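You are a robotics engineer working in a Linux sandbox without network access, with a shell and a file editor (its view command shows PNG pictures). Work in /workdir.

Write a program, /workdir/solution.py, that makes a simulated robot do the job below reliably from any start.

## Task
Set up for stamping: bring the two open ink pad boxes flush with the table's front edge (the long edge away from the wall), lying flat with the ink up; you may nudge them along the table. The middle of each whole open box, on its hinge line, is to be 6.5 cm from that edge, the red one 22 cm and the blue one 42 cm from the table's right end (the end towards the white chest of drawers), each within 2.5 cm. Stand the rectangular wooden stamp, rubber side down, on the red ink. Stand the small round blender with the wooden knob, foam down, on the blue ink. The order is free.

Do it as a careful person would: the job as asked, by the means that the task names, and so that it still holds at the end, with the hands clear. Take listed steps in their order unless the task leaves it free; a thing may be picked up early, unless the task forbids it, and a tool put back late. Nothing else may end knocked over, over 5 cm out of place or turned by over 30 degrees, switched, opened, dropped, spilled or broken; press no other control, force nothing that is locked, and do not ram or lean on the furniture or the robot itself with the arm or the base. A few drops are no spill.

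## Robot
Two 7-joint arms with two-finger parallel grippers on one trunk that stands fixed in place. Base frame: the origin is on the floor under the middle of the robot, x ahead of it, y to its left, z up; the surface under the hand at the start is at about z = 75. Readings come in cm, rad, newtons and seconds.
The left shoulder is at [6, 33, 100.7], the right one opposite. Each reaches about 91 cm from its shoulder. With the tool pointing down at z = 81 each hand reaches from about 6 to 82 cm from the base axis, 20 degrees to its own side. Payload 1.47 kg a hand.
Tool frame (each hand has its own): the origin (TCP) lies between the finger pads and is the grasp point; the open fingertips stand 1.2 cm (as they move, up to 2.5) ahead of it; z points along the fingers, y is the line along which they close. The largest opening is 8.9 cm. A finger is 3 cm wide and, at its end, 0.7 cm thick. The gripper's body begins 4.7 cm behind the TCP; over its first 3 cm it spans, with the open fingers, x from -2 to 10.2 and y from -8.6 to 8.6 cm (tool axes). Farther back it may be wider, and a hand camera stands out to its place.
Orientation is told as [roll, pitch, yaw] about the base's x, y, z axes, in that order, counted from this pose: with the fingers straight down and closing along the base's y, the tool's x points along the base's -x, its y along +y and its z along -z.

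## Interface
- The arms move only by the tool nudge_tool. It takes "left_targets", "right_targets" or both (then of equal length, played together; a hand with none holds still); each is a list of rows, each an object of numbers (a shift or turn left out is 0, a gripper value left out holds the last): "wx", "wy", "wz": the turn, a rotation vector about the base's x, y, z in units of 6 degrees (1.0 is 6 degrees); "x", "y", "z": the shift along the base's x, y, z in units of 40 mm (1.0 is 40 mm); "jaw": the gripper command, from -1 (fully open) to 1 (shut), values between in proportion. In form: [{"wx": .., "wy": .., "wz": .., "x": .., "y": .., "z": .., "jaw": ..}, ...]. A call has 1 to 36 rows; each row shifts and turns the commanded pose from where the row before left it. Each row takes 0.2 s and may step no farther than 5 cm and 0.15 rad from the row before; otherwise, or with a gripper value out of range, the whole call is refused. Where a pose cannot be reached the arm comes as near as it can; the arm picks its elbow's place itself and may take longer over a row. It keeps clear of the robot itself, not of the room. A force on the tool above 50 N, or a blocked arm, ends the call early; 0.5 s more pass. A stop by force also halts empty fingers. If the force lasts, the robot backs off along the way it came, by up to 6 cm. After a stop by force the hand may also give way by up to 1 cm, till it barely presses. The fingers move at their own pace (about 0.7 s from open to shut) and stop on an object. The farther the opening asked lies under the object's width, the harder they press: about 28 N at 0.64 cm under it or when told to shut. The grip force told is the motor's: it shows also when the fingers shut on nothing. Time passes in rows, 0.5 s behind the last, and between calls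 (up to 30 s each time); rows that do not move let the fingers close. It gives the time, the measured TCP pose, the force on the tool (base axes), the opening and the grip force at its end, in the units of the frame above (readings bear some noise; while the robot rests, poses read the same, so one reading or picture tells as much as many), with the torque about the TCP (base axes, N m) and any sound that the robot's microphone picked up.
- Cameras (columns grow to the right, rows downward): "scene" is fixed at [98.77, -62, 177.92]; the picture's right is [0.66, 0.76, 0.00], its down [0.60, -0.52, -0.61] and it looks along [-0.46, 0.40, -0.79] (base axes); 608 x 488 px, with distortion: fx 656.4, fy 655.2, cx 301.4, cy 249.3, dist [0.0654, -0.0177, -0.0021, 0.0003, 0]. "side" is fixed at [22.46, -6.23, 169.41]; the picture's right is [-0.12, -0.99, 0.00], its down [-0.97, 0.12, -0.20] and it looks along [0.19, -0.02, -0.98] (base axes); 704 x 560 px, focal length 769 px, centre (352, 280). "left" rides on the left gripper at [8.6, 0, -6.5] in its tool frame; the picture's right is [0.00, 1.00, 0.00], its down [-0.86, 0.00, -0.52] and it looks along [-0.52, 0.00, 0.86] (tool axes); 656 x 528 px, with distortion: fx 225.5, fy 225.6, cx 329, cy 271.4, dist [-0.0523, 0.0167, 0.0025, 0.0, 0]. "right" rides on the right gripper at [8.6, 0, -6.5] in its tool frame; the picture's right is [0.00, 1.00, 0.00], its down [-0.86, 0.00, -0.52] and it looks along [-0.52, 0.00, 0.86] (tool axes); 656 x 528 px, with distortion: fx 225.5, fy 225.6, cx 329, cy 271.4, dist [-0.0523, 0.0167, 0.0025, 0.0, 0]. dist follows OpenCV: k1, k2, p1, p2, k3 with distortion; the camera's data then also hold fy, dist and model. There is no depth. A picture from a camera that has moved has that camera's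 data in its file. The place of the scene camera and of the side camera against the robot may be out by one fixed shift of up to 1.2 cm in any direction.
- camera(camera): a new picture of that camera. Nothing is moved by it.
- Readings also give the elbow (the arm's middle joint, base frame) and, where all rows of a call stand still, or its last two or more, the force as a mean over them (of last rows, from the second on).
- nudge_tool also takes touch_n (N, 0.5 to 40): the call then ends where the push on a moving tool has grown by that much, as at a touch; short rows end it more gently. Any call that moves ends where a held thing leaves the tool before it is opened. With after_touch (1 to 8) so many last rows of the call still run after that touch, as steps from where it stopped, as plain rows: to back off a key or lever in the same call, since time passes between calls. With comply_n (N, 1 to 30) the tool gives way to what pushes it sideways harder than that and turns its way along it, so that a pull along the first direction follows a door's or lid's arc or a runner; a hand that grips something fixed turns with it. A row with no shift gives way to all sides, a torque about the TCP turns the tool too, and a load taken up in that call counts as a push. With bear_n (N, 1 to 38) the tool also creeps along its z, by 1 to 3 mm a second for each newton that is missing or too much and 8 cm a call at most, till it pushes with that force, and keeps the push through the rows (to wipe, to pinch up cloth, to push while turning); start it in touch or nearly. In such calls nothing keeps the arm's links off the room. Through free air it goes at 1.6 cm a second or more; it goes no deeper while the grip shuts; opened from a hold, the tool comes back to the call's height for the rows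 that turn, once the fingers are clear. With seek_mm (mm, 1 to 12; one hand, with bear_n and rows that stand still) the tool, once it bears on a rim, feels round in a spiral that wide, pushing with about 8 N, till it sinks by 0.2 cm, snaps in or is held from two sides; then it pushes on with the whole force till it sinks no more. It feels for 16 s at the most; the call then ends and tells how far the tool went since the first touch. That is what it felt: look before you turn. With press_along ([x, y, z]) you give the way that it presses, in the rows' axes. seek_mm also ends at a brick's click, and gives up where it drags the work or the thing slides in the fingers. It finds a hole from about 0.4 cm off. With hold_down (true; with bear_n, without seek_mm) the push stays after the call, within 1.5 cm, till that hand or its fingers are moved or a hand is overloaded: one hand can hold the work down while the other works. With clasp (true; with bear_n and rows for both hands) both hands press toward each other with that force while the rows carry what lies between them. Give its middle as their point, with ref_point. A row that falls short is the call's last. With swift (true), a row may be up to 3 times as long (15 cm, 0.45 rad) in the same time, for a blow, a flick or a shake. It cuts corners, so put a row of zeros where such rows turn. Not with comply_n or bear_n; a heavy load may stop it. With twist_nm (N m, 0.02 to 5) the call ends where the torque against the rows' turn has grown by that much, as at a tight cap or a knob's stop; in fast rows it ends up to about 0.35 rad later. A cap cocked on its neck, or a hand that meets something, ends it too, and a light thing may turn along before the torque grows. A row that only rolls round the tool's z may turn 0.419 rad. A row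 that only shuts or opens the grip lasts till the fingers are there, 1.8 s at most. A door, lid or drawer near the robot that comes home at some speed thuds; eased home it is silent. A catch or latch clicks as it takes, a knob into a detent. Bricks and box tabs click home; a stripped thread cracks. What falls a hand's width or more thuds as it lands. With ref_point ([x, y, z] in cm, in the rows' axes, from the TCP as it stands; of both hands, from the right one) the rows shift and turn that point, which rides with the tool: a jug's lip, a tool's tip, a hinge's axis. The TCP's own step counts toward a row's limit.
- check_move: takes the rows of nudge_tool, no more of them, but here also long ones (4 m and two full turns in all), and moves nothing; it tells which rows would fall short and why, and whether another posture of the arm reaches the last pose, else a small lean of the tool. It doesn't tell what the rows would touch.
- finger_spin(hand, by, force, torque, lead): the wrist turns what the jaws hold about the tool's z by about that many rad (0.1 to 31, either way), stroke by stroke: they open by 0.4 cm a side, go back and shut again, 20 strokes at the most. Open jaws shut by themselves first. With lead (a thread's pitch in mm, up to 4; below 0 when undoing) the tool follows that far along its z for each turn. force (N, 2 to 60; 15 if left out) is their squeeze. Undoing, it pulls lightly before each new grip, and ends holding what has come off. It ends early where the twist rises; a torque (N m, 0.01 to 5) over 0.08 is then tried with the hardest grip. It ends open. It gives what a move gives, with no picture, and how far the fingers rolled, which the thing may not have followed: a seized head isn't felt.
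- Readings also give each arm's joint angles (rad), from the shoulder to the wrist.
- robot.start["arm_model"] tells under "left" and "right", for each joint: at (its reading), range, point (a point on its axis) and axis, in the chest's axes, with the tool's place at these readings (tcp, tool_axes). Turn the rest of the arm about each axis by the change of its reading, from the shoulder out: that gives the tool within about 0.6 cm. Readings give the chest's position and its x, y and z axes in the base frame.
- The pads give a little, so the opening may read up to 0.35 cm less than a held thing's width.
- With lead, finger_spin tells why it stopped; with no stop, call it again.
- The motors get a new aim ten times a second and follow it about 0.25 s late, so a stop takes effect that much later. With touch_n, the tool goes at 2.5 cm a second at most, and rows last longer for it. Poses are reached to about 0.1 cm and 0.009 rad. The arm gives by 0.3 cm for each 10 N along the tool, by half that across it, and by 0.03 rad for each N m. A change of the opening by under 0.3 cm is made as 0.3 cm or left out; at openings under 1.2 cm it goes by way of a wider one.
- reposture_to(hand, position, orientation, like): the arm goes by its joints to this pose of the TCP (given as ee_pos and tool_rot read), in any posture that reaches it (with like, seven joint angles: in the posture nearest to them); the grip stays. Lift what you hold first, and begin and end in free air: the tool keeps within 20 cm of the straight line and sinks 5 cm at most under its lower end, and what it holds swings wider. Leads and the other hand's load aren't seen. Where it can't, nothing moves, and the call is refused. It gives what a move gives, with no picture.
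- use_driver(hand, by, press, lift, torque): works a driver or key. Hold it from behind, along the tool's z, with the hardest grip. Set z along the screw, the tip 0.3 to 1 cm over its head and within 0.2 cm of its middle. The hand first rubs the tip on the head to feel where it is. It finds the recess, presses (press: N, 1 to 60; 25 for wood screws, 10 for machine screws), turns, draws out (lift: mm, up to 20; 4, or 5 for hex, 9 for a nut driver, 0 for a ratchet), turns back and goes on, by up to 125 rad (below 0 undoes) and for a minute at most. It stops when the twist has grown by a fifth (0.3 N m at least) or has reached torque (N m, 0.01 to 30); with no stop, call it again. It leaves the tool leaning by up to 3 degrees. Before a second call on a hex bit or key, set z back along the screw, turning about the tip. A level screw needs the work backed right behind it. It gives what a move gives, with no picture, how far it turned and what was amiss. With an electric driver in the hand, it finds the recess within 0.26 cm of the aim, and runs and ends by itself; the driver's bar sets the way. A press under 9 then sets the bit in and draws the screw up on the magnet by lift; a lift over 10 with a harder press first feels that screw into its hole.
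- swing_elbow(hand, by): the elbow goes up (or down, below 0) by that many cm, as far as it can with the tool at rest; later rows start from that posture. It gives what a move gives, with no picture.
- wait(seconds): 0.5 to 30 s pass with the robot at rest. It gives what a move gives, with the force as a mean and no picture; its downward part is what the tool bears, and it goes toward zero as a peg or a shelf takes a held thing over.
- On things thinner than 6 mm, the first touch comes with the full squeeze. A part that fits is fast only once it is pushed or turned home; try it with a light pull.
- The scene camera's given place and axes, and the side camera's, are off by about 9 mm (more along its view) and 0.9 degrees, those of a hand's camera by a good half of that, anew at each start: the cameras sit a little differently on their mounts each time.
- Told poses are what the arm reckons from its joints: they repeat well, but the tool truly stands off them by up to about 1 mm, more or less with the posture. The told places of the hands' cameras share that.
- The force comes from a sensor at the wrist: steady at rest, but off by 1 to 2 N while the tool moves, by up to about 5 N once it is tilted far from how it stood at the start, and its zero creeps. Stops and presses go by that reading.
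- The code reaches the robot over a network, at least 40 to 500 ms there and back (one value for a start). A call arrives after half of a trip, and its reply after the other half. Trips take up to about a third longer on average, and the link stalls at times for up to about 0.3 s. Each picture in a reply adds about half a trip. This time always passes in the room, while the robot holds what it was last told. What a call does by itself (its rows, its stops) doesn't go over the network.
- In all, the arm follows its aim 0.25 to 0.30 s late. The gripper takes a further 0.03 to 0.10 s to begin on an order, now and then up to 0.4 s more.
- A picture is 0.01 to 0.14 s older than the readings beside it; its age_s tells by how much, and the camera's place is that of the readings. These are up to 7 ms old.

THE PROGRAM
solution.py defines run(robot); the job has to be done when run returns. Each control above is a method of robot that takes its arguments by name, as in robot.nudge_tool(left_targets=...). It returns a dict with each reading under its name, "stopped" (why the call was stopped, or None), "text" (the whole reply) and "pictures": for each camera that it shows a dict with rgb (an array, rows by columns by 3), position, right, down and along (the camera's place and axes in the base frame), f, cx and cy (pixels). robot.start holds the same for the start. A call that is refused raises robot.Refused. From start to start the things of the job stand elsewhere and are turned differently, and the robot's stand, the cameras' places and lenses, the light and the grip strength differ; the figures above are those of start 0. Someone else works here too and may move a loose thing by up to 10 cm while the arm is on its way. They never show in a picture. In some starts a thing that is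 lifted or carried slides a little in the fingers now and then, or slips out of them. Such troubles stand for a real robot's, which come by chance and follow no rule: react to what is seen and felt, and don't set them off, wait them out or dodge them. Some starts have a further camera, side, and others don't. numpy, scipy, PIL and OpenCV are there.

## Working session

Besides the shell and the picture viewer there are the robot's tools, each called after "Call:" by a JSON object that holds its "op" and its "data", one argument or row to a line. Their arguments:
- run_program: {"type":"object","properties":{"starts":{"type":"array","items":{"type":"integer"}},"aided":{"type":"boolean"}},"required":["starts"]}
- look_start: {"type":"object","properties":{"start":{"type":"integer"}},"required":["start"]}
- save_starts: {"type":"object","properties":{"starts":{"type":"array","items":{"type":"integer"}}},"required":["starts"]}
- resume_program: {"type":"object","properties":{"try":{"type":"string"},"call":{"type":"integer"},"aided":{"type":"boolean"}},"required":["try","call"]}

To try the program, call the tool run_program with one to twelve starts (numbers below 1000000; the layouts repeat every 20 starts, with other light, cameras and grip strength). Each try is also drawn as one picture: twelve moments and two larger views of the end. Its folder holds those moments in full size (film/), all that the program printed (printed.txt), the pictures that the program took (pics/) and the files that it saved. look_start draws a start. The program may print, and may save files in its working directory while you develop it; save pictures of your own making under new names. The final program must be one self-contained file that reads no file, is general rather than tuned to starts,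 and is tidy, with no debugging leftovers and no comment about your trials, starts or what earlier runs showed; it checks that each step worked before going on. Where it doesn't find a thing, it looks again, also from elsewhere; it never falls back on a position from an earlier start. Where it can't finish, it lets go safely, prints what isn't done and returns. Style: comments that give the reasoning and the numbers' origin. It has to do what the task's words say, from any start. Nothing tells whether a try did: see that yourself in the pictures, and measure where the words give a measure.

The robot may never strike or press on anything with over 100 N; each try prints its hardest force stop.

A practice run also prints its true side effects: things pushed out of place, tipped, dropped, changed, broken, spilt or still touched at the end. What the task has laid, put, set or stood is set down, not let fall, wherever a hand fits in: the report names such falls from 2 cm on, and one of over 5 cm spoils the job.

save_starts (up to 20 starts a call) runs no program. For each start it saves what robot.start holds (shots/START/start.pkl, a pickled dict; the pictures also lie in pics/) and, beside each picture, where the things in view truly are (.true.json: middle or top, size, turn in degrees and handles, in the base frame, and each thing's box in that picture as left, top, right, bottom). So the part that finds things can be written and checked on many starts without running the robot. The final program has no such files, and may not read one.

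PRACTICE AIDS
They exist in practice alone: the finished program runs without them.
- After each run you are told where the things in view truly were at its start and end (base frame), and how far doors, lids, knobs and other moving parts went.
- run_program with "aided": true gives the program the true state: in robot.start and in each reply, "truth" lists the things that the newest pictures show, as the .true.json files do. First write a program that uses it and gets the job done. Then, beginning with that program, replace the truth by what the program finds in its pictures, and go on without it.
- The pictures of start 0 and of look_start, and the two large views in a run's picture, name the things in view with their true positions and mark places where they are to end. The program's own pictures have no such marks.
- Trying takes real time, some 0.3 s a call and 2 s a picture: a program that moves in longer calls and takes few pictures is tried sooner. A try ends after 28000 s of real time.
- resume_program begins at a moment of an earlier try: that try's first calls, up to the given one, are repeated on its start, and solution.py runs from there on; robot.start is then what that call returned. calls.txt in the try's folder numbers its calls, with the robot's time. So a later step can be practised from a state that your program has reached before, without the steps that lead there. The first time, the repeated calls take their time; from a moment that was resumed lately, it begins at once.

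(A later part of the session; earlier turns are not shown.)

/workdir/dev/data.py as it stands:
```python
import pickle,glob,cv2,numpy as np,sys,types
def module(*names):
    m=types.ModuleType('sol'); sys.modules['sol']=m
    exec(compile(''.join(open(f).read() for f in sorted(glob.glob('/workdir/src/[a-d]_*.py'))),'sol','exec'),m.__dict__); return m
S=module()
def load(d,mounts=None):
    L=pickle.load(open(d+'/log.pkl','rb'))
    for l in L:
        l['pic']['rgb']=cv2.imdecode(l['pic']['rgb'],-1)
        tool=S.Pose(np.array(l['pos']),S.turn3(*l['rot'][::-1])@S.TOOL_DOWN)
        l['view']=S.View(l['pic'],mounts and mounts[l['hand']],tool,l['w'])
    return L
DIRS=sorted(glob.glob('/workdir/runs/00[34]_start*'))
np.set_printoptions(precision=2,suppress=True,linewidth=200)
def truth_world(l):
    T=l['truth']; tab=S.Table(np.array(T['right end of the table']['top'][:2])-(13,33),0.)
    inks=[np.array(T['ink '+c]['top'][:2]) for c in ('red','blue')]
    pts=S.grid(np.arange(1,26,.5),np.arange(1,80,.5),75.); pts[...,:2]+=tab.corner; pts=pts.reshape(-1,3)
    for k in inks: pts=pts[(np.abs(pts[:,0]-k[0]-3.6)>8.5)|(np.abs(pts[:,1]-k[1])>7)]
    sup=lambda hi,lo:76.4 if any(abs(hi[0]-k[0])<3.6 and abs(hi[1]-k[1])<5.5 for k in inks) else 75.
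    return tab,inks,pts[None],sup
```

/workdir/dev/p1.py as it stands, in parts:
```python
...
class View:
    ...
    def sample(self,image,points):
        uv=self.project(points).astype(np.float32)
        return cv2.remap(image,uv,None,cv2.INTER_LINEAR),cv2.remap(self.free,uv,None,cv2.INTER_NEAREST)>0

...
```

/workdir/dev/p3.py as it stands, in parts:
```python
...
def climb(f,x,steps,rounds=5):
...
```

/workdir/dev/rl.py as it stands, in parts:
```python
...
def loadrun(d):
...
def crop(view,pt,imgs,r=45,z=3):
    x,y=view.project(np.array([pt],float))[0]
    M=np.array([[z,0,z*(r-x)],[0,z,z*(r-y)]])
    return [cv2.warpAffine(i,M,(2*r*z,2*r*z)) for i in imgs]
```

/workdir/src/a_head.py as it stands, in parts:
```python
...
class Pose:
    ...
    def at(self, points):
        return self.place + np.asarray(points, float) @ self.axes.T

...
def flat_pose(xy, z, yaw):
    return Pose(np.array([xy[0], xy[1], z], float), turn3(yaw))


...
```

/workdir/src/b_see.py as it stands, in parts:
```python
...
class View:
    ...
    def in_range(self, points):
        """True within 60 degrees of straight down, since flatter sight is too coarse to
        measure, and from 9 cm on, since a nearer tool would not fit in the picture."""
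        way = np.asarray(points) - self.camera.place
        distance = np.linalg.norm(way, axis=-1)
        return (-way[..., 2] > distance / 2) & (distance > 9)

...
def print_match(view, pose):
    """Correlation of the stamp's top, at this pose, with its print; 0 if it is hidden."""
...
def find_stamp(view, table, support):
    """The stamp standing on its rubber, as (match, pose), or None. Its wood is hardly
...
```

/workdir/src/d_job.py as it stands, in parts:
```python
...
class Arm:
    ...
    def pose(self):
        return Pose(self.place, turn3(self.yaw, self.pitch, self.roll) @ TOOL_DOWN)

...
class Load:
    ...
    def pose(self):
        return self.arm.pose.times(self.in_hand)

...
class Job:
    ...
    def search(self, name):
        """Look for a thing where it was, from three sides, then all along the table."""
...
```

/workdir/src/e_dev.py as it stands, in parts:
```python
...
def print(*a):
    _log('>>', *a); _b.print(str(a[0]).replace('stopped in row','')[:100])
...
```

```bash
cd /workdir && cut -c1-200 runs/027_start7303/dbg.txt | head -150
```

```text
  posture left [ 36.87  13.25 108.32] [ 1.07 -0.42 -0.39  2.08 -0.16  1.45 -2.42] [  4.19  40.5  129.4 ]
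   -> [ 40.04  41.96 101.97] [-0.22 -0.43 -0.04  2.3  -0.01  1.27 -1.81] [ -1.29  31.59 129.48]
  posture right [ 42.35 -18.65 107.2 ] [ 1.44 -0.49 -0.83  2.03 -0.36  1.47 -2.43] [  8.41 -44.21 128.21]
   -> [ 39.97 -41.99 101.93] [-0.23 -0.43 -0.03  2.31 -0.01  1.27 -1.82] [ -1.31 -31.51 129.48]
cal 14 0.044
  view 1 z98 red[ 57.18 -13.25  76.4 ]/-0 doubt blender stamp blue
  view 2 z96 blue[55.08  5.82 76.4 ]/0 red[ 57.18 -13.26  76.4 ]/-0 doubt blender stamp
  view 3 z94 blue[55.09  5.82 76.4 ]/-0 red[ 57.2  -13.24  76.4 ]/0 doubt blender stamp
  view 4 z89 blue[55.09  5.84 76.4 ]/-0 red[ 57.17 -13.25  76.4 ]/-0 doubt blender stamp
  view 5 z98 blender[53.55 18.43 75.  ]/0 blue[55.09  5.84 76.4 ]/-0 doubt stamp
  view 6 z96 blender[53.56 18.41 75.  ]/0 blue[55.09  5.83 76.4 ]/-0 red[ 57.19 -13.24  76.4 ]/-0 doubt stamp
  view 7 z94 blender[53.55 18.35 75.  ]/0 blue[55.08  5.75 76.4 ]/0 red[ 57.19 -13.29  76.4 ]/-0 doubt stamp
  view 8 z89 blender[53.58 18.38 75.  ]/0 blue[55.08  5.79 76.4 ]/-0 red[ 57.14 -13.24  76.4 ]/-0 doubt stamp
table [ 42.06 -37.94] 0.0
STEP ('search', 'stamp')
  view 9 z94 red[ 57.11 -13.27  76.4 ]/0 doubt stamp
  examine stamp [55.03 -4.57] False False
  examine stamp [ 52.06 -29.94] True (array([ 55.66, -35.4 ,  76.16]), 169)
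STEP ('put_aside', 'stamp')
  view 16 z91 red[ 57.16 -13.25  76.4 ]/-0 stamp[ 55.24 -35.45  77.31]/72/lean169 
  view 17 z81 doubt stamp
  view 18 z78 doubt stamp
  grip 5.00 -> 5.88 [ 56.4  -35.59  77.72] -3.46
  carried 21 [ 55.09 -33.03  78.9 ] -3.15
  stop right [ 55.15 -32.8   78.19] 5.84 stopped in row 19 (right hand): the force on the tool changed by as much as
  posture right [ 55.07 -32.83  89.98] [-0.25  0.39  0.29  2.77  0.07 -1.2  -0.12] [ 21.59 -35.5  125.9 ]
   -> [ 39.99 -42.04 102.07] [-0.21 -0.43 -0.04  2.3  -0.02  1.27 -1.81] [ -1.31 -31.69 129.51]
  view 22 z102 doubt stamp
STEP ('search', 'stamp')
  view 23 z94 red[ 57.18 -13.28  76.4 ]/0 doubt stamp
  examine stamp [ 55.39 -32.76] False False
  view 27 z94 doubt stamp
  examine stamp [ 89.79 -35.77] False False
  view 31 z94 red[ 57.16 -13.28  76.4 ]/-0 doubt stamp
  examine stamp [ 78.47 -34.45] False False
  examine stamp [69.27 -0.85] False False
  view 38 z94 red[ 57.16 -13.23  76.4 ]/0 doubt stamp
  examine stamp [55.05 -4.55] False False
  view 42 z94 blue[55.11  5.81 76.4 ]/0 red[ 57.2 -13.3  76.4]/-0 doubt stamp
  examine stamp [ 72.67 -25.29] False False
  view 46 z94 blue[55.1   5.87 76.4 ]/-0 red[ 57.19 -13.22  76.4 ]/-0 doubt stamp
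  examine stamp [ 55.4 -29.7] False False
  view 50 z94 blender[53.64 18.32 75.  ]/0 blue[55.12  5.81 76.4 ]/-0 red[ 57.23 -13.2   76.4 ]/0 doubt stamp
  examine stamp [ 78.64 -23.67] False False
  view 54 z94 blender[53.54 18.41 75.  ]/0 blue[55.05  5.8  76.4 ]/-0 red[ 57.15 -13.29  76.4 ]/-0 doubt stamp
  view 55 z94 blender[53.51 18.5  75.  ]/0 blue[55.09  5.83 76.4 ]/0 red[ 57.2 -13.2  76.4]/0 doubt stamp
  examine stamp [78.29  4.76] False False
  view 59 z94 blender[53.55 18.45 75.  ]/0 blue[55.08  5.81 76.4 ]/-0 doubt stamp
  view 60 z94 blender[53.56 18.42 75.  ]/0 blue[55.09  5.85 76.4 ]/-0 red[ 57.17 -13.2   76.4 ]/-0 doubt stamp
  examine stamp [70.29 18.22] False False
>> Trying again: the stamp is nowhere to be seen.
STEP ('search', 'stamp')
  view 64 z94 red[ 57.13 -13.23  76.4 ]/-0 doubt stamp
  examine stamp [ 55.08 -30.53] False False
  examine stamp [ 52.06 -29.94] False False
  view 71 z94 blue[55.11  5.86 76.4 ]/0 red[ 57.17 -13.3   76.4 ]/0 doubt stamp
  examine stamp [ 72.61 -25.32] False False
  examine stamp [ 78.61 -25.32] False False
  view 78 z94 blue[55.04  5.86 76.4 ]/-0 red[ 57.15 -13.22  76.4 ]/-0 doubt stamp
  view 79 z94 blender[53.6  18.36 75.  ]/0 blue[55.09  5.84 76.4 ]/0 red[ 57.21 -13.2   76.4 ]/-0 doubt stamp
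  examine stamp [77.85 -3.27] False False
  view 83 z94 blender[53.5  18.42 75.  ]/0 blue[55.07  5.79 76.4 ]/-0 red[ 57.15 -13.29  76.4 ]/-0 doubt stamp
  view 84 z94 blender[53.49 18.52 75.  ]/0 blue[55.07  5.83 76.4 ]/0 red[ 57.16 -13.21  76.4 ]/0 doubt stamp
  examine stamp [70.26 17.06] False False
  examine stamp [70.26 28.26] False False
  view 91 z94 blender[53.57 18.48 75.  ]/0 blue[55.1   5.84 76.4 ]/-0 doubt stamp
  view 92 z94 blender[53.52 18.42 75.  ]/0 blue[55.08  5.83 76.4 ]/-0 red[ 57.19 -13.26  76.4 ]/0 doubt stamp
  examine stamp [69.91 35.87] False False
>> Trying again: the stamp is nowhere to be seen.
STEP ('slide_box', 'red')
  view 96 z91 red[ 57.14 -13.16  76.4 ]/0 doubt stamp
  view 97 z80 red[ 57.17 -13.12  76.4 ]/0 doubt stamp
  view 98 z78 red[ 57.15 -13.1   76.4 ]/0 doubt stamp
  grip 6.60 -> 7.25 [ 57.34 -13.12  77.66] -1.57
  view 99 z78 red[ 45.61 -15.91  76.4 ]/-0 doubt stamp
  view 100 z90 red[ 45.62 -15.96  76.4 ]/-0 doubt stamp
STEP ('slide_box', 'blue')
  view 101 z91 blender[53.55 18.36 75.  ]/0 blue[55.05  5.78 76.4 ]/-0 doubt stamp
  view 102 z80 blue[55.02  5.79 76.4 ]/-0 doubt stamp
  view 103 z78 blue[55.02  5.79 76.4 ]/-0 doubt stamp
  grip 6.60 -> 7.25 [55.24  5.72 77.68] 1.56
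  view 104 z78 blue[45.37  4.03 76.4 ]/-0 doubt stamp
  view 105 z90 blender[53.47 18.34 75.  ]/0 blue[45.43  4.   76.4 ]/-0 doubt stamp
STEP ('stand_on_ink', 'blender')
  view 106 z91 blender[53.56 18.43 75.  ]/0 doubt stamp
  view 107 z85 blender[53.52 18.39 75.  ]/0 doubt stamp
  view 108 z80 blender[53.49 18.44 75.  ]/0 doubt stamp
  grip 1.55 -> 2.35 [53.48 18.37 79.8 ] 1.58
  carried 121 [45.47  4.02 78.1 ] 1.57
  stop left [45.4   3.94 81.22] 2.31 stopped in row 23 (left hand): the force on the tool changed by as much as 
  view 122 z90 blender[45.48  4.04 76.4 ]/0 blue[45.41  3.96 76.4 ]/-0 doubt stamp
STEP None
  view 123 z94 blender[45.51  3.97 76.4 ]/0 blue[45.45  3.97 76.4 ]/-0 red[ 45.61 -16.07  76.4 ]/-0 doubt stamp
  view 124 z94 blender[45.47  3.97 76.4 ]/0 blue[45.44  4.01 76.4 ]/-0 red[ 45.65 -16.    76.4 ]/-0 doubt stamp
STEP None
>> Not done: the stamp is not standing on the red ink.
```

```bash
cd /workdir && cat > dev/u1.py <<'E'
from rl import *
from builtins import print
ld=loadrun('027_start7303')
true=S.flat_pose((55.5,-35.6),75,np.radians(-106+90))
rows=[]
for n in (1,2,3,9,13,14,15,16,17):
    v,sc=ld(n)
    best=None
    for yaw in (-106,-16):
        b,m=S.climb(lambda p:S.print_match(v,S.flat_pose(p,75,p[2])),[55.5,-35.6,np.radians(yaw)],(.25,.25,.08),4)
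        if best is None or m>best[1]: best=(b,m)
    b,m=best; pose=S.flat_pose(b,75,b[2])
    bright,seen=v.sample(v.bright,pose.at(S.FACE)); yellow,_=v.sample(v.yellow,pose.at(S.FACE))
    try:
        word,frame,between=(bright[part&seen].mean() for part in (S.FACE_PRINT>.45,np.abs(S.FROM_FRAME)<.06,S.FACE_BARE&(S.FROM_FRAME<0)))
        pc=np.percentile(yellow[S.FACE_BARE&seen],(5,50,95))
    except Exception: word=frame=between=0; pc=None
    print(n,b.round(2),round(m,2),'seen',seen.mean().round(2),'inrange',v.in_range(pose.at((0,0,2.4))),'w',round(between-word,2),'f',round(between-frame,3),pc is not None and pc.round(3),S.find_stamp(v,sc.table,sc.support) is not None)
    y=np.clip(128+v.yellow*400,0,255).astype(np.uint8)
    rows.append(np.vstack(crop(v,(55.5,-35.6,76.5),[v.rgb[...,::-1].copy(),cv2.cvtColor(y,cv2.COLOR_GRAY2BGR)],r=60,z=2)))
cv2.imwrite('/workdir/v/m.png',np.vstack([np.hstack(rows[:5]),np.hstack(rows[4:])]))
E
cd dev && python3 u1.py
```

```text
1 [ 55.5  -35.54  -1.84] 0.84 seen 1.0 inrange True w 0.38 f 0.067 [-0.07 -0.03  0.08] False
2 [ 55.5  -35.54  -1.84] 0.88 seen 1.0 inrange True w 0.37 f 0.109 [-0.1  -0.06  0.08] False
3 [ 55.5  -35.63  -1.85] 0.86 seen 1.0 inrange True w 0.37 f 0.078 [-0.13 -0.1   0.07] False
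9 [ 55.47 -35.57  -1.84] 0.88 seen 1.0 inrange True w 0.36 f 0.13 [-0.18 -0.15  0.05] False
13 [ 55.56 -35.57  -1.85] 0.88 seen 1.0 inrange True w 0.45 f 0.133 [-0.11 -0.07  0.06] False
14 [ 55.47 -35.57  -1.84] 0.89 seen 1.0 inrange True w 0.37 f 0.169 [-0.16 -0.13  0.04] False
15 [ 55.5  -35.51  -1.84] 0.89 seen 1.0 inrange True w 0.49 f 0.252 [-0.19 -0.15  0.18] False
16 [ 55.44 -35.54  -1.84] 0.89 seen 1.0 inrange True w 0.43 f 0.206 [-0.11 -0.07  0.09] False
17 [ 55.41 -35.54  -1.84] 0.85 seen 1.0 inrange True w 0.49 f 0.418 [-0.17  0.04  0.2 ] False
```

View /workdir/v/m.png

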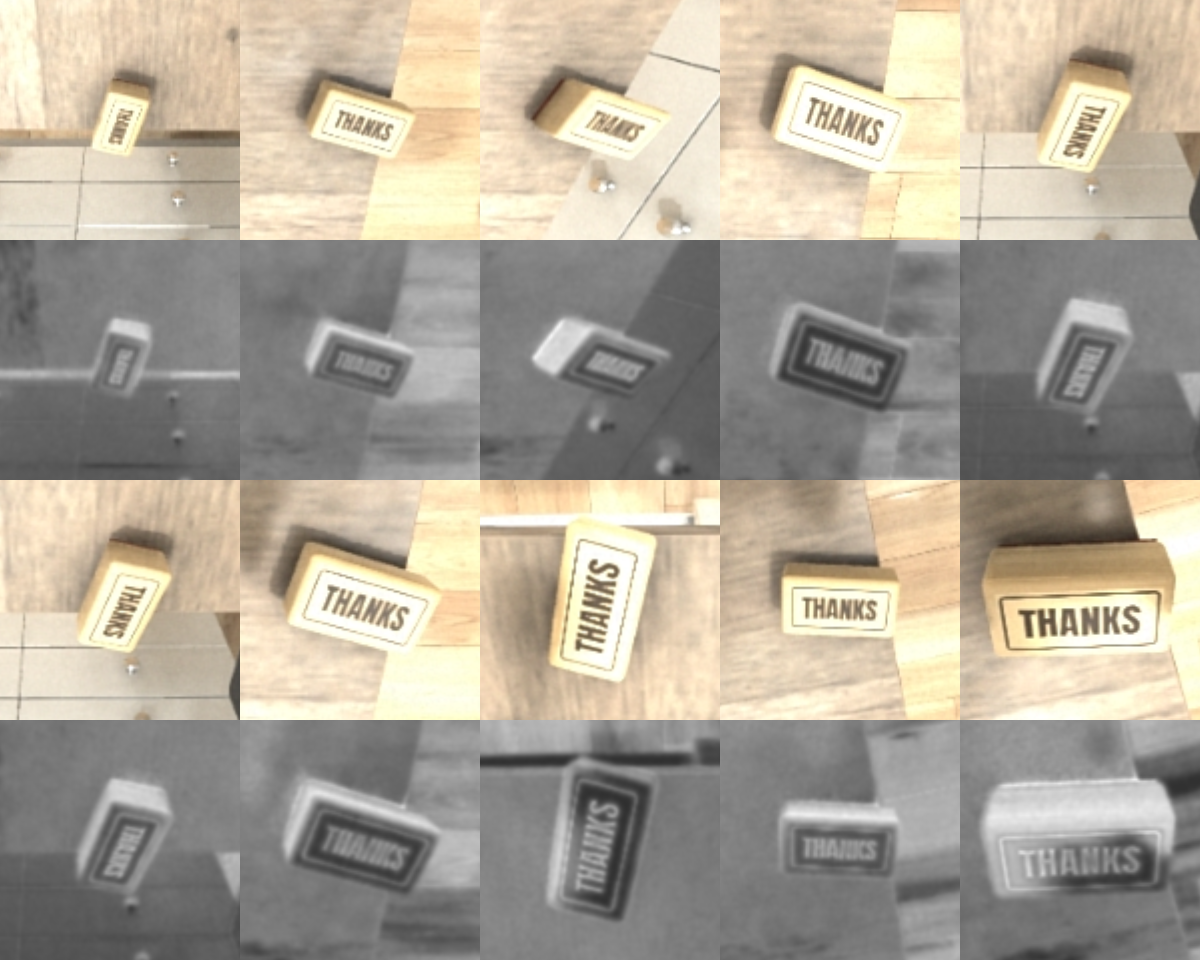

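```bash
cd /workdir && ls shots | wc -l; ls runs | wc -l; cat dev/data.py; cat > dev/u2.py <<'E'
import glob,cv2,numpy as np,re
out={}
for f in glob.glob('/workdir/runs/*/pics/000_*t.png')+glob.glob('/workdir/shots/*/pics/*t.png'):
    m=re.search(r'(?:start|shots/)(\d+)/pics/.*(left|right)',f)
    if not m: continue
    im=cv2.imread(f)[...,::-1]
    c=im[60:260,200:460].reshape(-1,3)
    out[(int(m[1]),m[2])]=(np.median(c,axis=0),(c[:,0]>250).mean())
L=sorted(out.items(),key=lambda kv:-kv[1][0][0])
print(len(L))
for k,v in L[:14]+L[-8:]: print(k,v[0],round(v[1],2))
print(np.percentile([v[0][0] for k,v in L],[5,25,50,75,95]))
E
python3 dev/u2.py
```

```text
20
137
import pickle,glob,cv2,numpy as np,sys,types
def module(*names):
    m=types.ModuleType('sol'); sys.modules['sol']=m
    exec(compile(''.join(open(f).read() for f in sorted(glob.glob('/workdir/src/[a-d]_*.py'))),'sol','exec'),m.__dict__); return m
S=module()
def load(d,mounts=None):
    L=pickle.load(open(d+'/log.pkl','rb'))
    for l in L:
        l['pic']['rgb']=cv2.imdecode(l['pic']['rgb'],-1)
        tool=S.Pose(np.array(l['pos']),S.turn3(*l['rot'][::-1])@S.TOOL_DOWN)
        l['view']=S.View(l['pic'],mounts and mounts[l['hand']],tool,l['w'])
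    return L
DIRS=sorted(glob.glob('/workdir/runs/00[34]_start*'))
np.set_printoptions(precision=2,suppress=True,linewidth=200)
def truth_world(l):
    T=l['truth']; tab=S.Table(np.array(T['right end of the table']['top'][:2])-(13,33),0.)
    inks=[np.array(T['ink '+c]['top'][:2]) for c in ('red','blue')]
    pts=S.grid(np.arange(1,26,.5),np.arange(1,80,.5),75.); pts[...,:2]+=tab.corner; pts=pts.reshape(-1,3)
    for k in inks: pts=pts[(np.abs(pts[:,0]-k[0]-3.6)>8.5)|(np.abs(pts[:,1]-k[1])>7)]
    sup=lambda hi,lo:76.4 if any(abs(hi[0]-k[0])<3.6 and abs(hi[1]-k[1])<5.5 for k in inks) else 75.
    return tab,inks,pts[None],sup
248
(7303, 'right') [232. 201. 166.] 0.29
(240, 'left') [183. 134. 101.] 0.0
(30, 'left') [168. 135. 101.] 0.01
(123, 'left') [166. 136. 106.] 0.01
(7305, 'right') [164. 137. 109.] 0.0
(123, 'right') [160. 133. 103.] 0.0
(106, 'right') [159. 133. 105.] 0.0
(216, 'left') [158. 133. 108.] 0.0
(305, 'right') [153. 131. 101.] 0.0
(216, 'right') [149. 132. 109.] 0.0
(31, 'left') [149. 121.  94.] 0.0
(7306, 'left') [147. 126. 101.] 0.0
(0, 'right') [146. 118.  93.] 0.0
(31, 'right') [145. 121.  95.] 0.0
(204, 'right') [94. 84. 64.] 0.0
(109, 'left') [93. 78. 61.] 0.0
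(100, 'right') [92. 73. 56.] 0.0
(302, 'left') [91. 78. 62.] 0.0
(34, 'left') [90. 82. 66.] 0.0
(301, 'right') [87. 75. 61.] 0.0
(417, 'left') [85. 75. 64.] 0.0
(212, 'left') [84. 73. 58.] 0.0
[ 97.35 109.   118.   130.25 145.65]
```

```bash
cd /workdir/dev && for t in t7 t10 t12 t19; do echo "== $t"; cat $t.py; done; nproc
```

```text
== t7
from data import *
import time,collections
R=collections.defaultdict(list); miss=collections.Counter(); M={}; t0=time.time(); nv=0
for d in DIRS:
    L=load(d); C=[l for l in L if l['tag'].startswith('cal')]
    sg=[(l['hand'],l['view'],c,S.find_ink(l['view'],c)) for l in C for c in('red','blue')]
    M[d],worst=S.calibrate([s for s in sg if s[3]])
    for l in L:
        l['view'].set_mount(M[d][l['hand']]); assert l['view'].balance(truth_world(l)[2])
    tab,inks,_,_=truth_world(L[0]); t=S.find_table([l['view'] for l in C],inks)

    for l in L:
        if l['tag'] in('toolgrip','toolup','toolover','toolset'): continue
        v=l['view']; T=l['truth']; _,inks,_,sup=truth_world(l); nv+=1
        for name,key,f in(('stamp','wooden block stamp',S.find_stamp),('blender','foam ink blender',S.find_blender),('red','ink red',0),('blue','ink blue',0)):
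            tr=T[key]; c=np.array(tr.get('centre',tr.get('top')))
            if f: r=f(v,t,sup)
            else:
                r=S.find_ink(v,name); r=r and (1,S.box_pose(v,r.rect))
            if r is None:
                if v.shows(c,3.5 if f else 5.5) or (l['tag'][:4]==('tool' if f else 'none') or l['tag'][:3]==('none' if f else 'box')) and (l['hand']=='right')==(name in('stamp','red')): miss[name,l['tag'],l['hand']]+=1
                continue
            err=r[1].xy-c[:2]; dr=c[:2]-v.camera.xy; dr/=np.linalg.norm(dr)
            ye=0 if name=='blender' else abs(np.degrees(S.wrap(r[1].yaw-np.radians(tr['yaw']+(0 if f else 90)),np.pi if f else 2*np.pi)))
            if np.linalg.norm(err)>1 : print('  BAD',name,l['tag'],l['hand'],r[0],err)
            R[name,l['tag']].append((r[0],np.linalg.norm(err),err@dr,ye))
pickle.dump(M,open('mounts.pkl','wb'))
print((time.time()-t0)/nv)
for k in sorted(R):
    a=np.array(R[k])
    if k[0]!='blue': print(*k,len(a),'q %.2f/%.2f'%(a[:,0].min(),np.median(a[:,0])),'err %.2f/%.2f along %.2f yaw %.1f'%(np.median(a[:,1]),a[:,1].max(),np.median(a[:,2]),a[:,3].max()))
print(dict(miss))
== t10
from tip import *
import time
for tag,tool,sc,vs,t in cases():
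    c=np.array(t['centre']); sh=S.SHAPES[tool]; v=vs[2] if tag=='start48' else vs[0]
    sp=S.wood_spots(v,S.wood_evidence(v,sc.table,sh.hue),77.)
    d=np.linalg.norm(sp-c[:2],axis=1); t0=time.time()
    q,p=S.fit_tool(vs[1:],sc.table,tool,np.append(sp[d.argmin()],77.)); dt=time.time()-t0
    other='stamp' if tool=='blender' else 'blender'
    q2,_=S.fit_tool(vs[1:],sc.table,other,np.append(sp[d.argmin()],77.))
    fo=[S.follow_tool(v,sc.table,tool,p) for v in vs]
    up=[(r[0],np.linalg.norm(r[1].xy-c[:2])) for v in vs for f in(S.find_stamp,S.find_blender) for r in [f(v,sc.table,sc.support)] if r and np.linalg.norm(r[1].xy-c[:2])<5]
    print(tag,tool,len(sp),'d%.1f'%d.min(),'q %.2f other %.2f'%(q,q2),p.at(sh.middle)-c,'lean %.0f/%d'%(np.degrees(p.lean),t['tilt']),'%.1fs'%dt,np.array([f[0] if f else 0 for f in fo]),np.array(up).ravel())
== t12
from rl import *
sh=S.SHAPES['stamp']
C=[]
for d,n0,xy in (('011_start25',34,(44.2,-15.9)),('011_start26',46,(53.8,-35.4)),('011_start27',41,(46.06,-29.7)),('011_start28',33,(45.1,-28.1)),('011_start26',30,(46.1,-27)),('011_start26',38,(53,-35.2)),('011_start27',31,(42.8,-22.2)),('011_start26',51,(69.1,-5.8)),('011_start26',62,(70.3,14.9)),('011_start26',26,(51.8,-8.5))):
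    get=loadrun(d); vs=[get(n) for n in range(n0,n0+3)]; sc=vs[0][1]; vs=[v for v,_ in vs]; o=[]
    for hue in (.045,):
        sh.hue=hue
        m,p=S.fit_tool(vs,sc.table,'stamp',np.append(xy,77)); f=[S.follow_tool(v,sc.table,'stamp',p) for v in vs]
        o.append('%.2f %s %3.0f f%d'%(m,p.at(sh.middle).round(1),np.degrees(p.lean),sum(map(bool,f))))
    p=sc.identify([get(n)[0] for n in range(n0,n0+3)],"stamp",np.array(xy)); o.append(str(p and (p.at(sh.middle),round(np.degrees(p.lean)))))
    print(d[-2:],*o,sep=' | ')
== t19
import sys; sys.path.insert(0,'/workdir'); sys.path.insert(0,'/workdir/dev')
from rl import *
import inspect
from builtins import print
src=re.search(r'def find_table.*?\n\n\n',open('/workdir/src/b_see.py').read(),re.S)[0].replace("    if min(front_rise, end_rise)","    R.append((front_rise,end_rise))\n    if min(front_rise, end_rise)")
S.R=R=[]; exec(src,S.__dict__)
rows=[]
for d in sorted(glob.glob('/workdir/runs/0[12][0-9]_*')):
    n=d.split('/')[-1]
    if int(n[:3]) not in (12,13,19,22,23,24): continue
    txt=open(d+'/dbg.txt').read()
    if 'table' not in txt or 'Looking again' in txt: print('skip',n); continue
    ld=loadrun(n); vs=[]; 
    for k in range(1,9):
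        v,sc=ld(k); v.yellow=v.yellow; vs.append(v)
    t=sc.table; sc.table=None
    vs=[v for v in vs if v.balance(sc.bare_points())]
    S.find_table(vs,[sc.poses[c].xy for c in S.BOXES])
    mis=float(re.search(r'^cal \d+ (\S+)',txt,re.M)[1])
    e=[S.wrap(t.to_base((0,y))-(42,-38+y),5) for y in (22,42)]
    P=re.findall(r'posture \w+ \[(.*?)\].*\n +-> \[(.*?)\]',txt)
    ref=sum(abs(abs(float(b.split()[1]))-42)>1 for a,b in P)
    rows.append((*R[-1],mis,*e[0],*e[1],ref))
r=np.array(rows); np.set_printoptions(precision=2,suppress=True)
print(len(r),'front end misfit ex ey ex ey refused'); print(r.min(0)); print(np.median(r,0)); print(r.max(0))
2
```

```bash
cd /workdir && cat > dev/u3.py <<'E'
from rl import *
from builtins import print
ld=loadrun('027_start7303')
rows=[]
for n in (2,9,24,25):
    v,sc=ld(n)
    y=np.clip(128+v.yellow*400,0,255).astype(np.uint8)
    y=cv2.cvtColor(y,cv2.COLOR_GRAY2BGR)
    y[v.smooth[...,0]>250]=y[v.smooth[...,0]>250]*np.array([.6,.6,1.])
    y[v.smooth[...,1]>250]=y[v.smooth[...,1]>250]*np.array([1.,1.5,.4])
    rows.append(np.vstack([v.rgb[...,::-1],y]))
cv2.imwrite('/workdir/v/m.png',cv2.resize(np.hstack(rows),None,fx=.66,fy=.66,interpolation=cv2.INTER_AREA))
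E
cd dev && python3 u3.py
```

```text
(no output)
```

View /workdir/v/m.png

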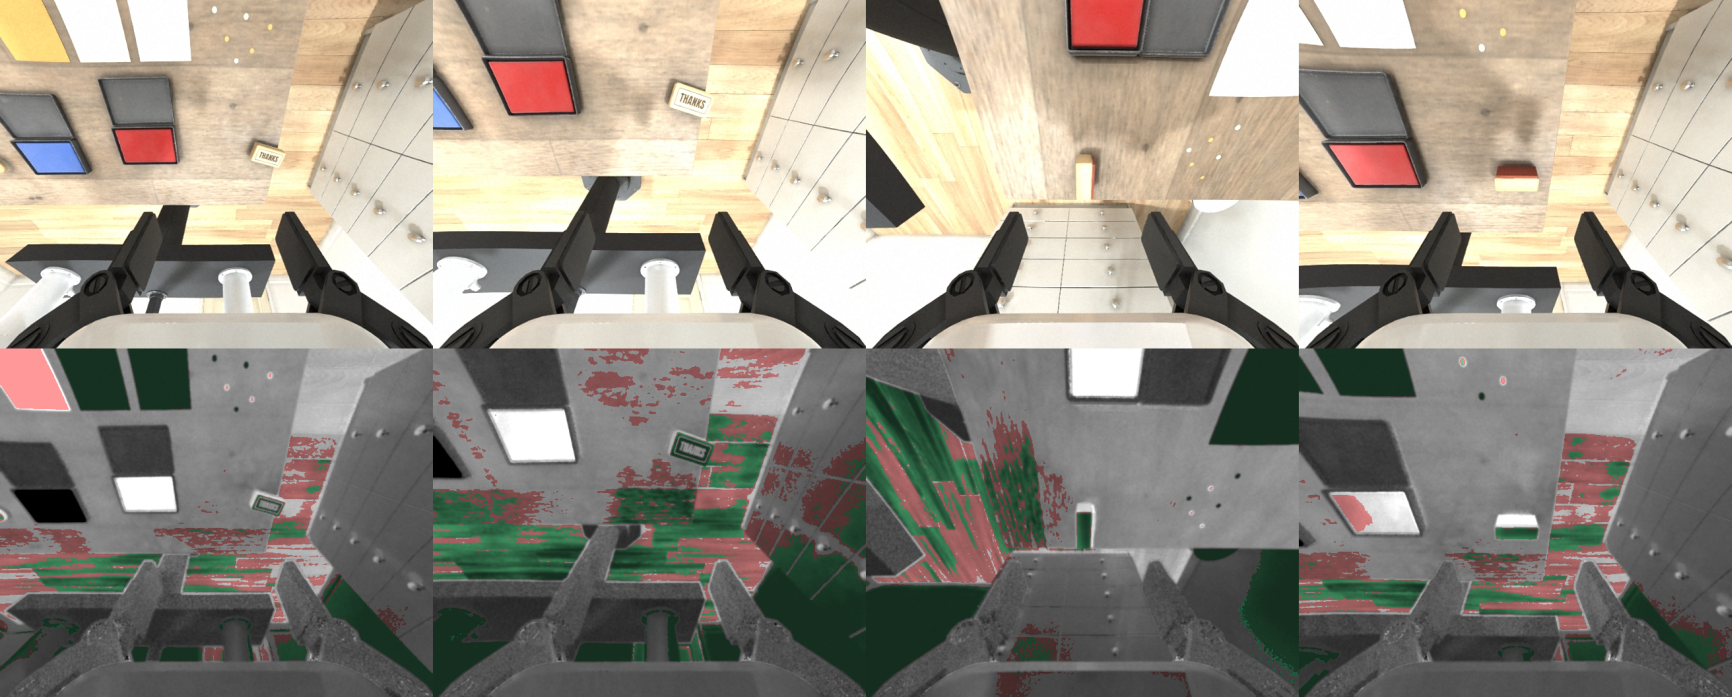

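Call:
{"op": "save_starts", "data": {
  "starts": [9000,9001,9002,9003,9004,9005,9006,9007,9008,9009,9010,9011,9012,9013,9014,9015,9016,9017,9018,9019]
}}

```text
shots/9000: start.pkl, pics/000_scene.true.json, pics/000_right.true.json, pics/000_left.true.json, pics/000_side.true.json
shots/9001: start.pkl, pics/000_scene.true.json, pics/000_right.true.json, pics/000_left.true.json, pics/000_side.true.json
shots/9002: start.pkl, pics/000_scene.true.json, pics/000_right.true.json, pics/000_left.true.json, pics/000_side.true.json
shots/9003: start.pkl, pics/000_scene.true.json, pics/000_right.true.json, pics/000_left.true.json, pics/000_side.true.json
shots/9004: start.pkl, pics/000_scene.true.json, pics/000_right.true.json, pics/000_left.true.json, pics/000_side.true.json
shots/9005: start.pkl, pics/000_scene.true.json, pics/000_right.true.json, pics/000_left.true.json, pics/000_side.true.json
shots/9006: start.pkl, pics/000_scene.true.json, pics/000_right.true.json, pics/000_left.true.json, pics/000_side.true.json
shots/9007: start.pkl, pics/000_scene.true.json, pics/000_right.true.json, pics/000_left.true.json, pics/000_side.true.json
shots/9008: start.pkl, pics/000_scene.true.json, pics/000_right.true.json, pics/000_left.true.json, pics/000_side.true.json
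shots/9009: start.pkl, pics/000_scene.true.json, pics/000_right.true.json, pics/000_left.true.json, pics/000_side.true.json
shots/9010: start.pkl, pics/000_scene.true.json, pics/000_right.true.json, pics/000_left.true.json, pics/000_side.true.json
shots/9011: start.pkl, pics/000_scene.true.json, pics/000_right.true.json, pics/000_left.true.json, pics/000_side.true.json
shots/9012: start.pkl, pics/000_scene.true.json, pics/000_right.true.json, pics/000_left.true.json, pics/000_side.true.json
shots/9013: start.pkl, pics/000_scene.true.json, pics/000_right.true.json, pics/000_left.true.json, pics/000_side.true.json
shots/9014: start.pkl, pics/000_scene.true.json, pics/000_right.true.json, pics/000_left.true.json, pics/000_side.true.json
shots/9015: start.pkl, pics/000_scene.true.json, pics/000_right.true.json, pics/000_left.true.json, pics/000_side.true.json
shots/9016: start.pkl, pics/000_scene.true.json, pics/000_right.true.json, pics/000_left.true.json, pics/000_side.true.json
shots/9017: start.pkl, pics/000_scene.true.json, pics/000_right.true.json, pics/000_left.true.json, pics/000_side.true.json
shots/9018: start.pkl, pics/000_scene.true.json, pics/000_right.true.json, pics/000_left.true.json, pics/000_side.true.json
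shots/9019: start.pkl, pics/000_scene.true.json, pics/000_right.true.json, pics/000_left.true.json, pics/000_side.true.json
```

Call:
{"op": "save_starts", "data": {
  "starts": [9020,9021,9022,9023,9024,9025,9026,9027,9028,9029,9030,9031,9032,9033,9034,9035,9036,9037,9038,9039]
}}

```text
shots/9020: start.pkl, pics/000_scene.true.json, pics/000_right.true.json, pics/000_left.true.json, pics/000_side.true.json
shots/9021: start.pkl, pics/000_scene.true.json, pics/000_right.true.json, pics/000_left.true.json, pics/000_side.true.json
shots/9022: start.pkl, pics/000_scene.true.json, pics/000_right.true.json, pics/000_left.true.json, pics/000_side.true.json
shots/9023: start.pkl, pics/000_scene.true.json, pics/000_right.true.json, pics/000_left.true.json, pics/000_side.true.json
shots/9024: start.pkl, pics/000_scene.true.json, pics/000_right.true.json, pics/000_left.true.json, pics/000_side.true.json
shots/9025: start.pkl, pics/000_scene.true.json, pics/000_right.true.json, pics/000_left.true.json, pics/000_side.true.json
shots/9026: start.pkl, pics/000_scene.true.json, pics/000_right.true.json, pics/000_left.true.json, pics/000_side.true.json
shots/9027: start.pkl, pics/000_scene.true.json, pics/000_right.true.json, pics/000_left.true.json, pics/000_side.true.json
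shots/9028: start.pkl, pics/000_scene.true.json, pics/000_right.true.json, pics/000_left.true.json, pics/000_side.true.json
shots/9029: start.pkl, pics/000_scene.true.json, pics/000_right.true.json, pics/000_left.true.json, pics/000_side.true.json
shots/9030: start.pkl, pics/000_scene.true.json, pics/000_right.true.json, pics/000_left.true.json, pics/000_side.true.json
shots/9031: start.pkl, pics/000_scene.true.json, pics/000_right.true.json, pics/000_left.true.json, pics/000_side.true.json
shots/9032: start.pkl, pics/000_scene.true.json, pics/000_right.true.json, pics/000_left.true.json, pics/000_side.true.json
shots/9033: start.pkl, pics/000_scene.true.json, pics/000_right.true.json, pics/000_left.true.json, pics/000_side.true.json
shots/9034: start.pkl, pics/000_scene.true.json, pics/000_right.true.json, pics/000_left.true.json, pics/000_side.true.json
shots/9035: start.pkl, pics/000_scene.true.json, pics/000_right.true.json, pics/000_left.true.json, pics/000_side.true.json
shots/9036: start.pkl, pics/000_scene.true.json, pics/000_right.true.json, pics/000_left.true.json, pics/000_side.true.json
shots/9037: start.pkl, pics/000_scene.true.json, pics/000_right.true.json, pics/000_left.true.json, pics/000_side.true.json
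shots/9038: start.pkl, pics/000_scene.true.json, pics/000_right.true.json, pics/000_left.true.json, pics/000_side.true.json
shots/9039: start.pkl, pics/000_scene.true.json, pics/000_right.true.json, pics/000_left.true.json, pics/000_side.true.json
```

Call:
{"op": "save_starts", "data": {
  "starts": [9040,9041,9042,9043,9044,9045,9046,9047,9048,9049,9050,9051,9052,9053,9054,9055,9056,9057,9058,9059]
}}

```text
shots/9040: start.pkl, pics/000_scene.true.json, pics/000_right.true.json, pics/000_left.true.json, pics/000_side.true.json
shots/9041: start.pkl, pics/000_scene.true.json, pics/000_right.true.json, pics/000_left.true.json, pics/000_side.true.json
shots/9042: start.pkl, pics/000_scene.true.json, pics/000_right.true.json, pics/000_left.true.json, pics/000_side.true.json
shots/9043: start.pkl, pics/000_scene.true.json, pics/000_right.true.json, pics/000_left.true.json, pics/000_side.true.json
shots/9044: start.pkl, pics/000_scene.true.json, pics/000_right.true.json, pics/000_left.true.json, pics/000_side.true.json
shots/9045: start.pkl, pics/000_scene.true.json, pics/000_right.true.json, pics/000_left.true.json, pics/000_side.true.json
shots/9046: start.pkl, pics/000_scene.true.json, pics/000_right.true.json, pics/000_left.true.json, pics/000_side.true.json
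shots/9047: start.pkl, pics/000_scene.true.json, pics/000_right.true.json, pics/000_left.true.json, pics/000_side.true.json
shots/9048: start.pkl, pics/000_scene.true.json, pics/000_right.true.json, pics/000_left.true.json, pics/000_side.true.json
shots/9049: start.pkl, pics/000_scene.true.json, pics/000_right.true.json, pics/000_left.true.json, pics/000_side.true.json
shots/9050: start.pkl, pics/000_scene.true.json, pics/000_right.true.json, pics/000_left.true.json, pics/000_side.true.json
shots/9051: start.pkl, pics/000_scene.true.json, pics/000_right.true.json, pics/000_left.true.json, pics/000_side.true.json
shots/9052: start.pkl, pics/000_scene.true.json, pics/000_right.true.json, pics/000_left.true.json, pics/000_side.true.json
shots/9053: start.pkl, pics/000_scene.true.json, pics/000_right.true.json, pics/000_left.true.json, pics/000_side.true.json
shots/9054: start.pkl, pics/000_scene.true.json, pics/000_right.true.json, pics/000_left.true.json, pics/000_side.true.json
shots/9055: start.pkl, pics/000_scene.true.json, pics/000_right.true.json, pics/000_left.true.json, pics/000_side.true.json
shots/9056: start.pkl, pics/000_scene.true.json, pics/000_right.true.json, pics/000_left.true.json, pics/000_side.true.json
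shots/9057: start.pkl, pics/000_scene.true.json, pics/000_right.true.json, pics/000_left.true.json, pics/000_side.true.json
shots/9058: start.pkl, pics/000_scene.true.json, pics/000_right.true.json, pics/000_left.true.json, pics/000_side.true.json
shots/9059: start.pkl, pics/000_scene.true.json, pics/000_right.true.json, pics/000_left.true.json, pics/000_side.true.json
```

Call:
{"op": "save_starts", "data": {
  "starts": [9060,9061,9062,9063,9064,9065,9066,9067,9068,9069,9070,9071,9072,9073,9074,9075,9076,9077,9078,9079]
}}

```text
shots/9060: start.pkl, pics/000_scene.true.json, pics/000_right.true.json, pics/000_left.true.json, pics/000_side.true.json
shots/9061: start.pkl, pics/000_scene.true.json, pics/000_right.true.json, pics/000_left.true.json, pics/000_side.true.json
shots/9062: start.pkl, pics/000_scene.true.json, pics/000_right.true.json, pics/000_left.true.json, pics/000_side.true.json
shots/9063: start.pkl, pics/000_scene.true.json, pics/000_right.true.json, pics/000_left.true.json, pics/000_side.true.json
shots/9064: start.pkl, pics/000_scene.true.json, pics/000_right.true.json, pics/000_left.true.json, pics/000_side.true.json
shots/9065: start.pkl, pics/000_scene.true.json, pics/000_right.true.json, pics/000_left.true.json, pics/000_side.true.json
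shots/9066: start.pkl, pics/000_scene.true.json, pics/000_right.true.json, pics/000_left.true.json, pics/000_side.true.json
shots/9067: start.pkl, pics/000_scene.true.json, pics/000_right.true.json, pics/000_left.true.json, pics/000_side.true.json
shots/9068: start.pkl, pics/000_scene.true.json, pics/000_right.true.json, pics/000_left.true.json, pics/000_side.true.json
shots/9069: start.pkl, pics/000_scene.true.json, pics/000_right.true.json, pics/000_left.true.json, pics/000_side.true.json
shots/9070: start.pkl, pics/000_scene.true.json, pics/000_right.true.json, pics/000_left.true.json, pics/000_side.true.json
shots/9071: start.pkl, pics/000_scene.true.json, pics/000_right.true.json, pics/000_left.true.json, pics/000_side.true.json
shots/9072: start.pkl, pics/000_scene.true.json, pics/000_right.true.json, pics/000_left.true.json, pics/000_side.true.json
shots/9073: start.pkl, pics/000_scene.true.json, pics/000_right.true.json, pics/000_left.true.json, pics/000_side.true.json
shots/9074: start.pkl, pics/000_scene.true.json, pics/000_right.true.json, pics/000_left.true.json, pics/000_side.true.json
shots/9075: start.pkl, pics/000_scene.true.json, pics/000_right.true.json, pics/000_left.true.json, pics/000_side.true.json
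shots/9076: start.pkl, pics/000_scene.true.json, pics/000_right.true.json, pics/000_left.true.json, pics/000_side.true.json
shots/9077: start.pkl, pics/000_scene.true.json, pics/000_right.true.json, pics/000_left.true.json, pics/000_side.true.json
shots/9078: start.pkl, pics/000_scene.true.json, pics/000_right.true.json, pics/000_left.true.json, pics/000_side.true.json
shots/9079: start.pkl, pics/000_scene.true.json, pics/000_right.true.json, pics/000_left.true.json, pics/000_side.true.json
```

Call:
{"op": "save_starts", "data": {
  "starts": [9080,9081,9082,9083,9084,9085,9086,9087,9088,9089,9090,9091,9092,9093,9094,9095,9096,9097,9098,9099]
}}

```text
shots/9080: start.pkl, pics/000_scene.true.json, pics/000_right.true.json, pics/000_left.true.json, pics/000_side.true.json
shots/9081: start.pkl, pics/000_scene.true.json, pics/000_right.true.json, pics/000_left.true.json, pics/000_side.true.json
shots/9082: start.pkl, pics/000_scene.true.json, pics/000_right.true.json, pics/000_left.true.json, pics/000_side.true.json
shots/9083: start.pkl, pics/000_scene.true.json, pics/000_right.true.json, pics/000_left.true.json, pics/000_side.true.json
shots/9084: start.pkl, pics/000_scene.true.json, pics/000_right.true.json, pics/000_left.true.json, pics/000_side.true.json
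shots/9085: start.pkl, pics/000_scene.true.json, pics/000_right.true.json, pics/000_left.true.json, pics/000_side.true.json
shots/9086: start.pkl, pics/000_scene.true.json, pics/000_right.true.json, pics/000_left.true.json, pics/000_side.true.json
shots/9087: start.pkl, pics/000_scene.true.json, pics/000_right.true.json, pics/000_left.true.json, pics/000_side.true.json
shots/9088: start.pkl, pics/000_scene.true.json, pics/000_right.true.json, pics/000_left.true.json, pics/000_side.true.json
shots/9089: start.pkl, pics/000_scene.true.json, pics/000_right.true.json, pics/000_left.true.json, pics/000_side.true.json
shots/9090: start.pkl, pics/000_scene.true.json, pics/000_right.true.json, pics/000_left.true.json, pics/000_side.true.json
shots/9091: start.pkl, pics/000_scene.true.json, pics/000_right.true.json, pics/000_left.true.json, pics/000_side.true.json
shots/9092: start.pkl, pics/000_scene.true.json, pics/000_right.true.json, pics/000_left.true.json, pics/000_side.true.json
shots/9093: start.pkl, pics/000_scene.true.json, pics/000_right.true.json, pics/000_left.true.json, pics/000_side.true.json
shots/9094: start.pkl, pics/000_scene.true.json, pics/000_right.true.json, pics/000_left.true.json, pics/000_side.true.json
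shots/9095: start.pkl, pics/000_scene.true.json, pics/000_right.true.json, pics/000_left.true.json, pics/000_side.true.json
shots/9096: start.pkl, pics/000_scene.true.json, pics/000_right.true.json, pics/000_left.true.json, pics/000_side.true.json
shots/9097: start.pkl, pics/000_scene.true.json, pics/000_right.true.json, pics/000_left.true.json, pics/000_side.true.json
shots/9098: start.pkl, pics/000_scene.true.json, pics/000_right.true.json, pics/000_left.true.json, pics/000_side.true.json
shots/9099: start.pkl, pics/000_scene.true.json, pics/000_right.true.json, pics/000_left.true.json, pics/000_side.true.json
```

Call:
{"op": "save_starts", "data": {
  "starts": [9100,9101,9102,9103,9104,9105,9106,9107,9108,9109,9110,9111,9112,9113,9114,9115,9116,9117,9118,9119]
}}

```text
shots/9100: start.pkl, pics/000_scene.true.json, pics/000_right.true.json, pics/000_left.true.json, pics/000_side.true.json
shots/9101: start.pkl, pics/000_scene.true.json, pics/000_right.true.json, pics/000_left.true.json, pics/000_side.true.json
shots/9102: start.pkl, pics/000_scene.true.json, pics/000_right.true.json, pics/000_left.true.json, pics/000_side.true.json
shots/9103: start.pkl, pics/000_scene.true.json, pics/000_right.true.json, pics/000_left.true.json, pics/000_side.true.json
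shots/9104: start.pkl, pics/000_scene.true.json, pics/000_right.true.json, pics/000_left.true.json, pics/000_side.true.json
shots/9105: start.pkl, pics/000_scene.true.json, pics/000_right.true.json, pics/000_left.true.json, pics/000_side.true.json
shots/9106: start.pkl, pics/000_scene.true.json, pics/000_right.true.json, pics/000_left.true.json, pics/000_side.true.json
shots/9107: start.pkl, pics/000_scene.true.json, pics/000_right.true.json, pics/000_left.true.json, pics/000_side.true.json
shots/9108: start.pkl, pics/000_scene.true.json, pics/000_right.true.json, pics/000_left.true.json, pics/000_side.true.json
shots/9109: start.pkl, pics/000_scene.true.json, pics/000_right.true.json, pics/000_left.true.json, pics/000_side.true.json
shots/9110: start.pkl, pics/000_scene.true.json, pics/000_right.true.json, pics/000_left.true.json, pics/000_side.true.json
shots/9111: start.pkl, pics/000_scene.true.json, pics/000_right.true.json, pics/000_left.true.json, pics/000_side.true.json
shots/9112: start.pkl, pics/000_scene.true.json, pics/000_right.true.json, pics/000_left.true.json, pics/000_side.true.json
shots/9113: start.pkl, pics/000_scene.true.json, pics/000_right.true.json, pics/000_left.true.json, pics/000_side.true.json
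shots/9114: start.pkl, pics/000_scene.true.json, pics/000_right.true.json, pics/000_left.true.json, pics/000_side.true.json
shots/9115: start.pkl, pics/000_scene.true.json, pics/000_right.true.json, pics/000_left.true.json, pics/000_side.true.json
shots/9116: start.pkl, pics/000_scene.true.json, pics/000_right.true.json, pics/000_left.true.json, pics/000_side.true.json
shots/9117: start.pkl, pics/000_scene.true.json, pics/000_right.true.json, pics/000_left.true.json, pics/000_side.true.json
shots/9118: start.pkl, pics/000_scene.true.json, pics/000_right.true.json, pics/000_left.true.json, pics/000_side.true.json
shots/9119: start.pkl, pics/000_scene.true.json, pics/000_right.true.json, pics/000_left.true.json, pics/000_side.true.json
```

Call:
{"op": "save_starts", "data": {
  "starts": [9120,9121,9122,9123,9124,9125,9126,9127,9128,9129,9130,9131,9132,9133,9134,9135,9136,9137,9138,9139]
}}

```text
shots/9120: start.pkl, pics/000_scene.true.json, pics/000_right.true.json, pics/000_left.true.json, pics/000_side.true.json
shots/9121: start.pkl, pics/000_scene.true.json, pics/000_right.true.json, pics/000_left.true.json, pics/000_side.true.json
shots/9122: start.pkl, pics/000_scene.true.json, pics/000_right.true.json, pics/000_left.true.json, pics/000_side.true.json
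shots/9123: start.pkl, pics/000_scene.true.json, pics/000_right.true.json, pics/000_left.true.json, pics/000_side.true.json
shots/9124: start.pkl, pics/000_scene.true.json, pics/000_right.true.json, pics/000_left.true.json, pics/000_side.true.json
shots/9125: start.pkl, pics/000_scene.true.json, pics/000_right.true.json, pics/000_left.true.json, pics/000_side.true.json
shots/9126: start.pkl, pics/000_scene.true.json, pics/000_right.true.json, pics/000_left.true.json, pics/000_side.true.json
shots/9127: start.pkl, pics/000_scene.true.json, pics/000_right.true.json, pics/000_left.true.json, pics/000_side.true.json
shots/9128: start.pkl, pics/000_scene.true.json, pics/000_right.true.json, pics/000_left.true.json, pics/000_side.true.json
shots/9129: start.pkl, pics/000_scene.true.json, pics/000_right.true.json, pics/000_left.true.json, pics/000_side.true.json
shots/9130: start.pkl, pics/000_scene.true.json, pics/000_right.true.json, pics/000_left.true.json, pics/000_side.true.json
shots/9131: start.pkl, pics/000_scene.true.json, pics/000_right.true.json, pics/000_left.true.json, pics/000_side.true.json
shots/9132: start.pkl, pics/000_scene.true.json, pics/000_right.true.json, pics/000_left.true.json, pics/000_side.true.json
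shots/9133: start.pkl, pics/000_scene.true.json, pics/000_right.true.json, pics/000_left.true.json, pics/000_side.true.json
shots/9134: start.pkl, pics/000_scene.true.json, pics/000_right.true.json, pics/000_left.true.json, pics/000_side.true.json
shots/9135: start.pkl, pics/000_scene.true.json, pics/000_right.true.json, pics/000_left.true.json, pics/000_side.true.json
shots/9136: start.pkl, pics/000_scene.true.json, pics/000_right.true.json, pics/000_left.true.json, pics/000_side.true.json
shots/9137: start.pkl, pics/000_scene.true.json, pics/000_right.true.json, pics/000_left.true.json, pics/000_side.true.json
shots/9138: start.pkl, pics/000_scene.true.json, pics/000_right.true.json, pics/000_left.true.json, pics/000_side.true.json
shots/9139: start.pkl, pics/000_scene.true.json, pics/000_right.true.json, pics/000_left.true.json, pics/000_side.true.json
```

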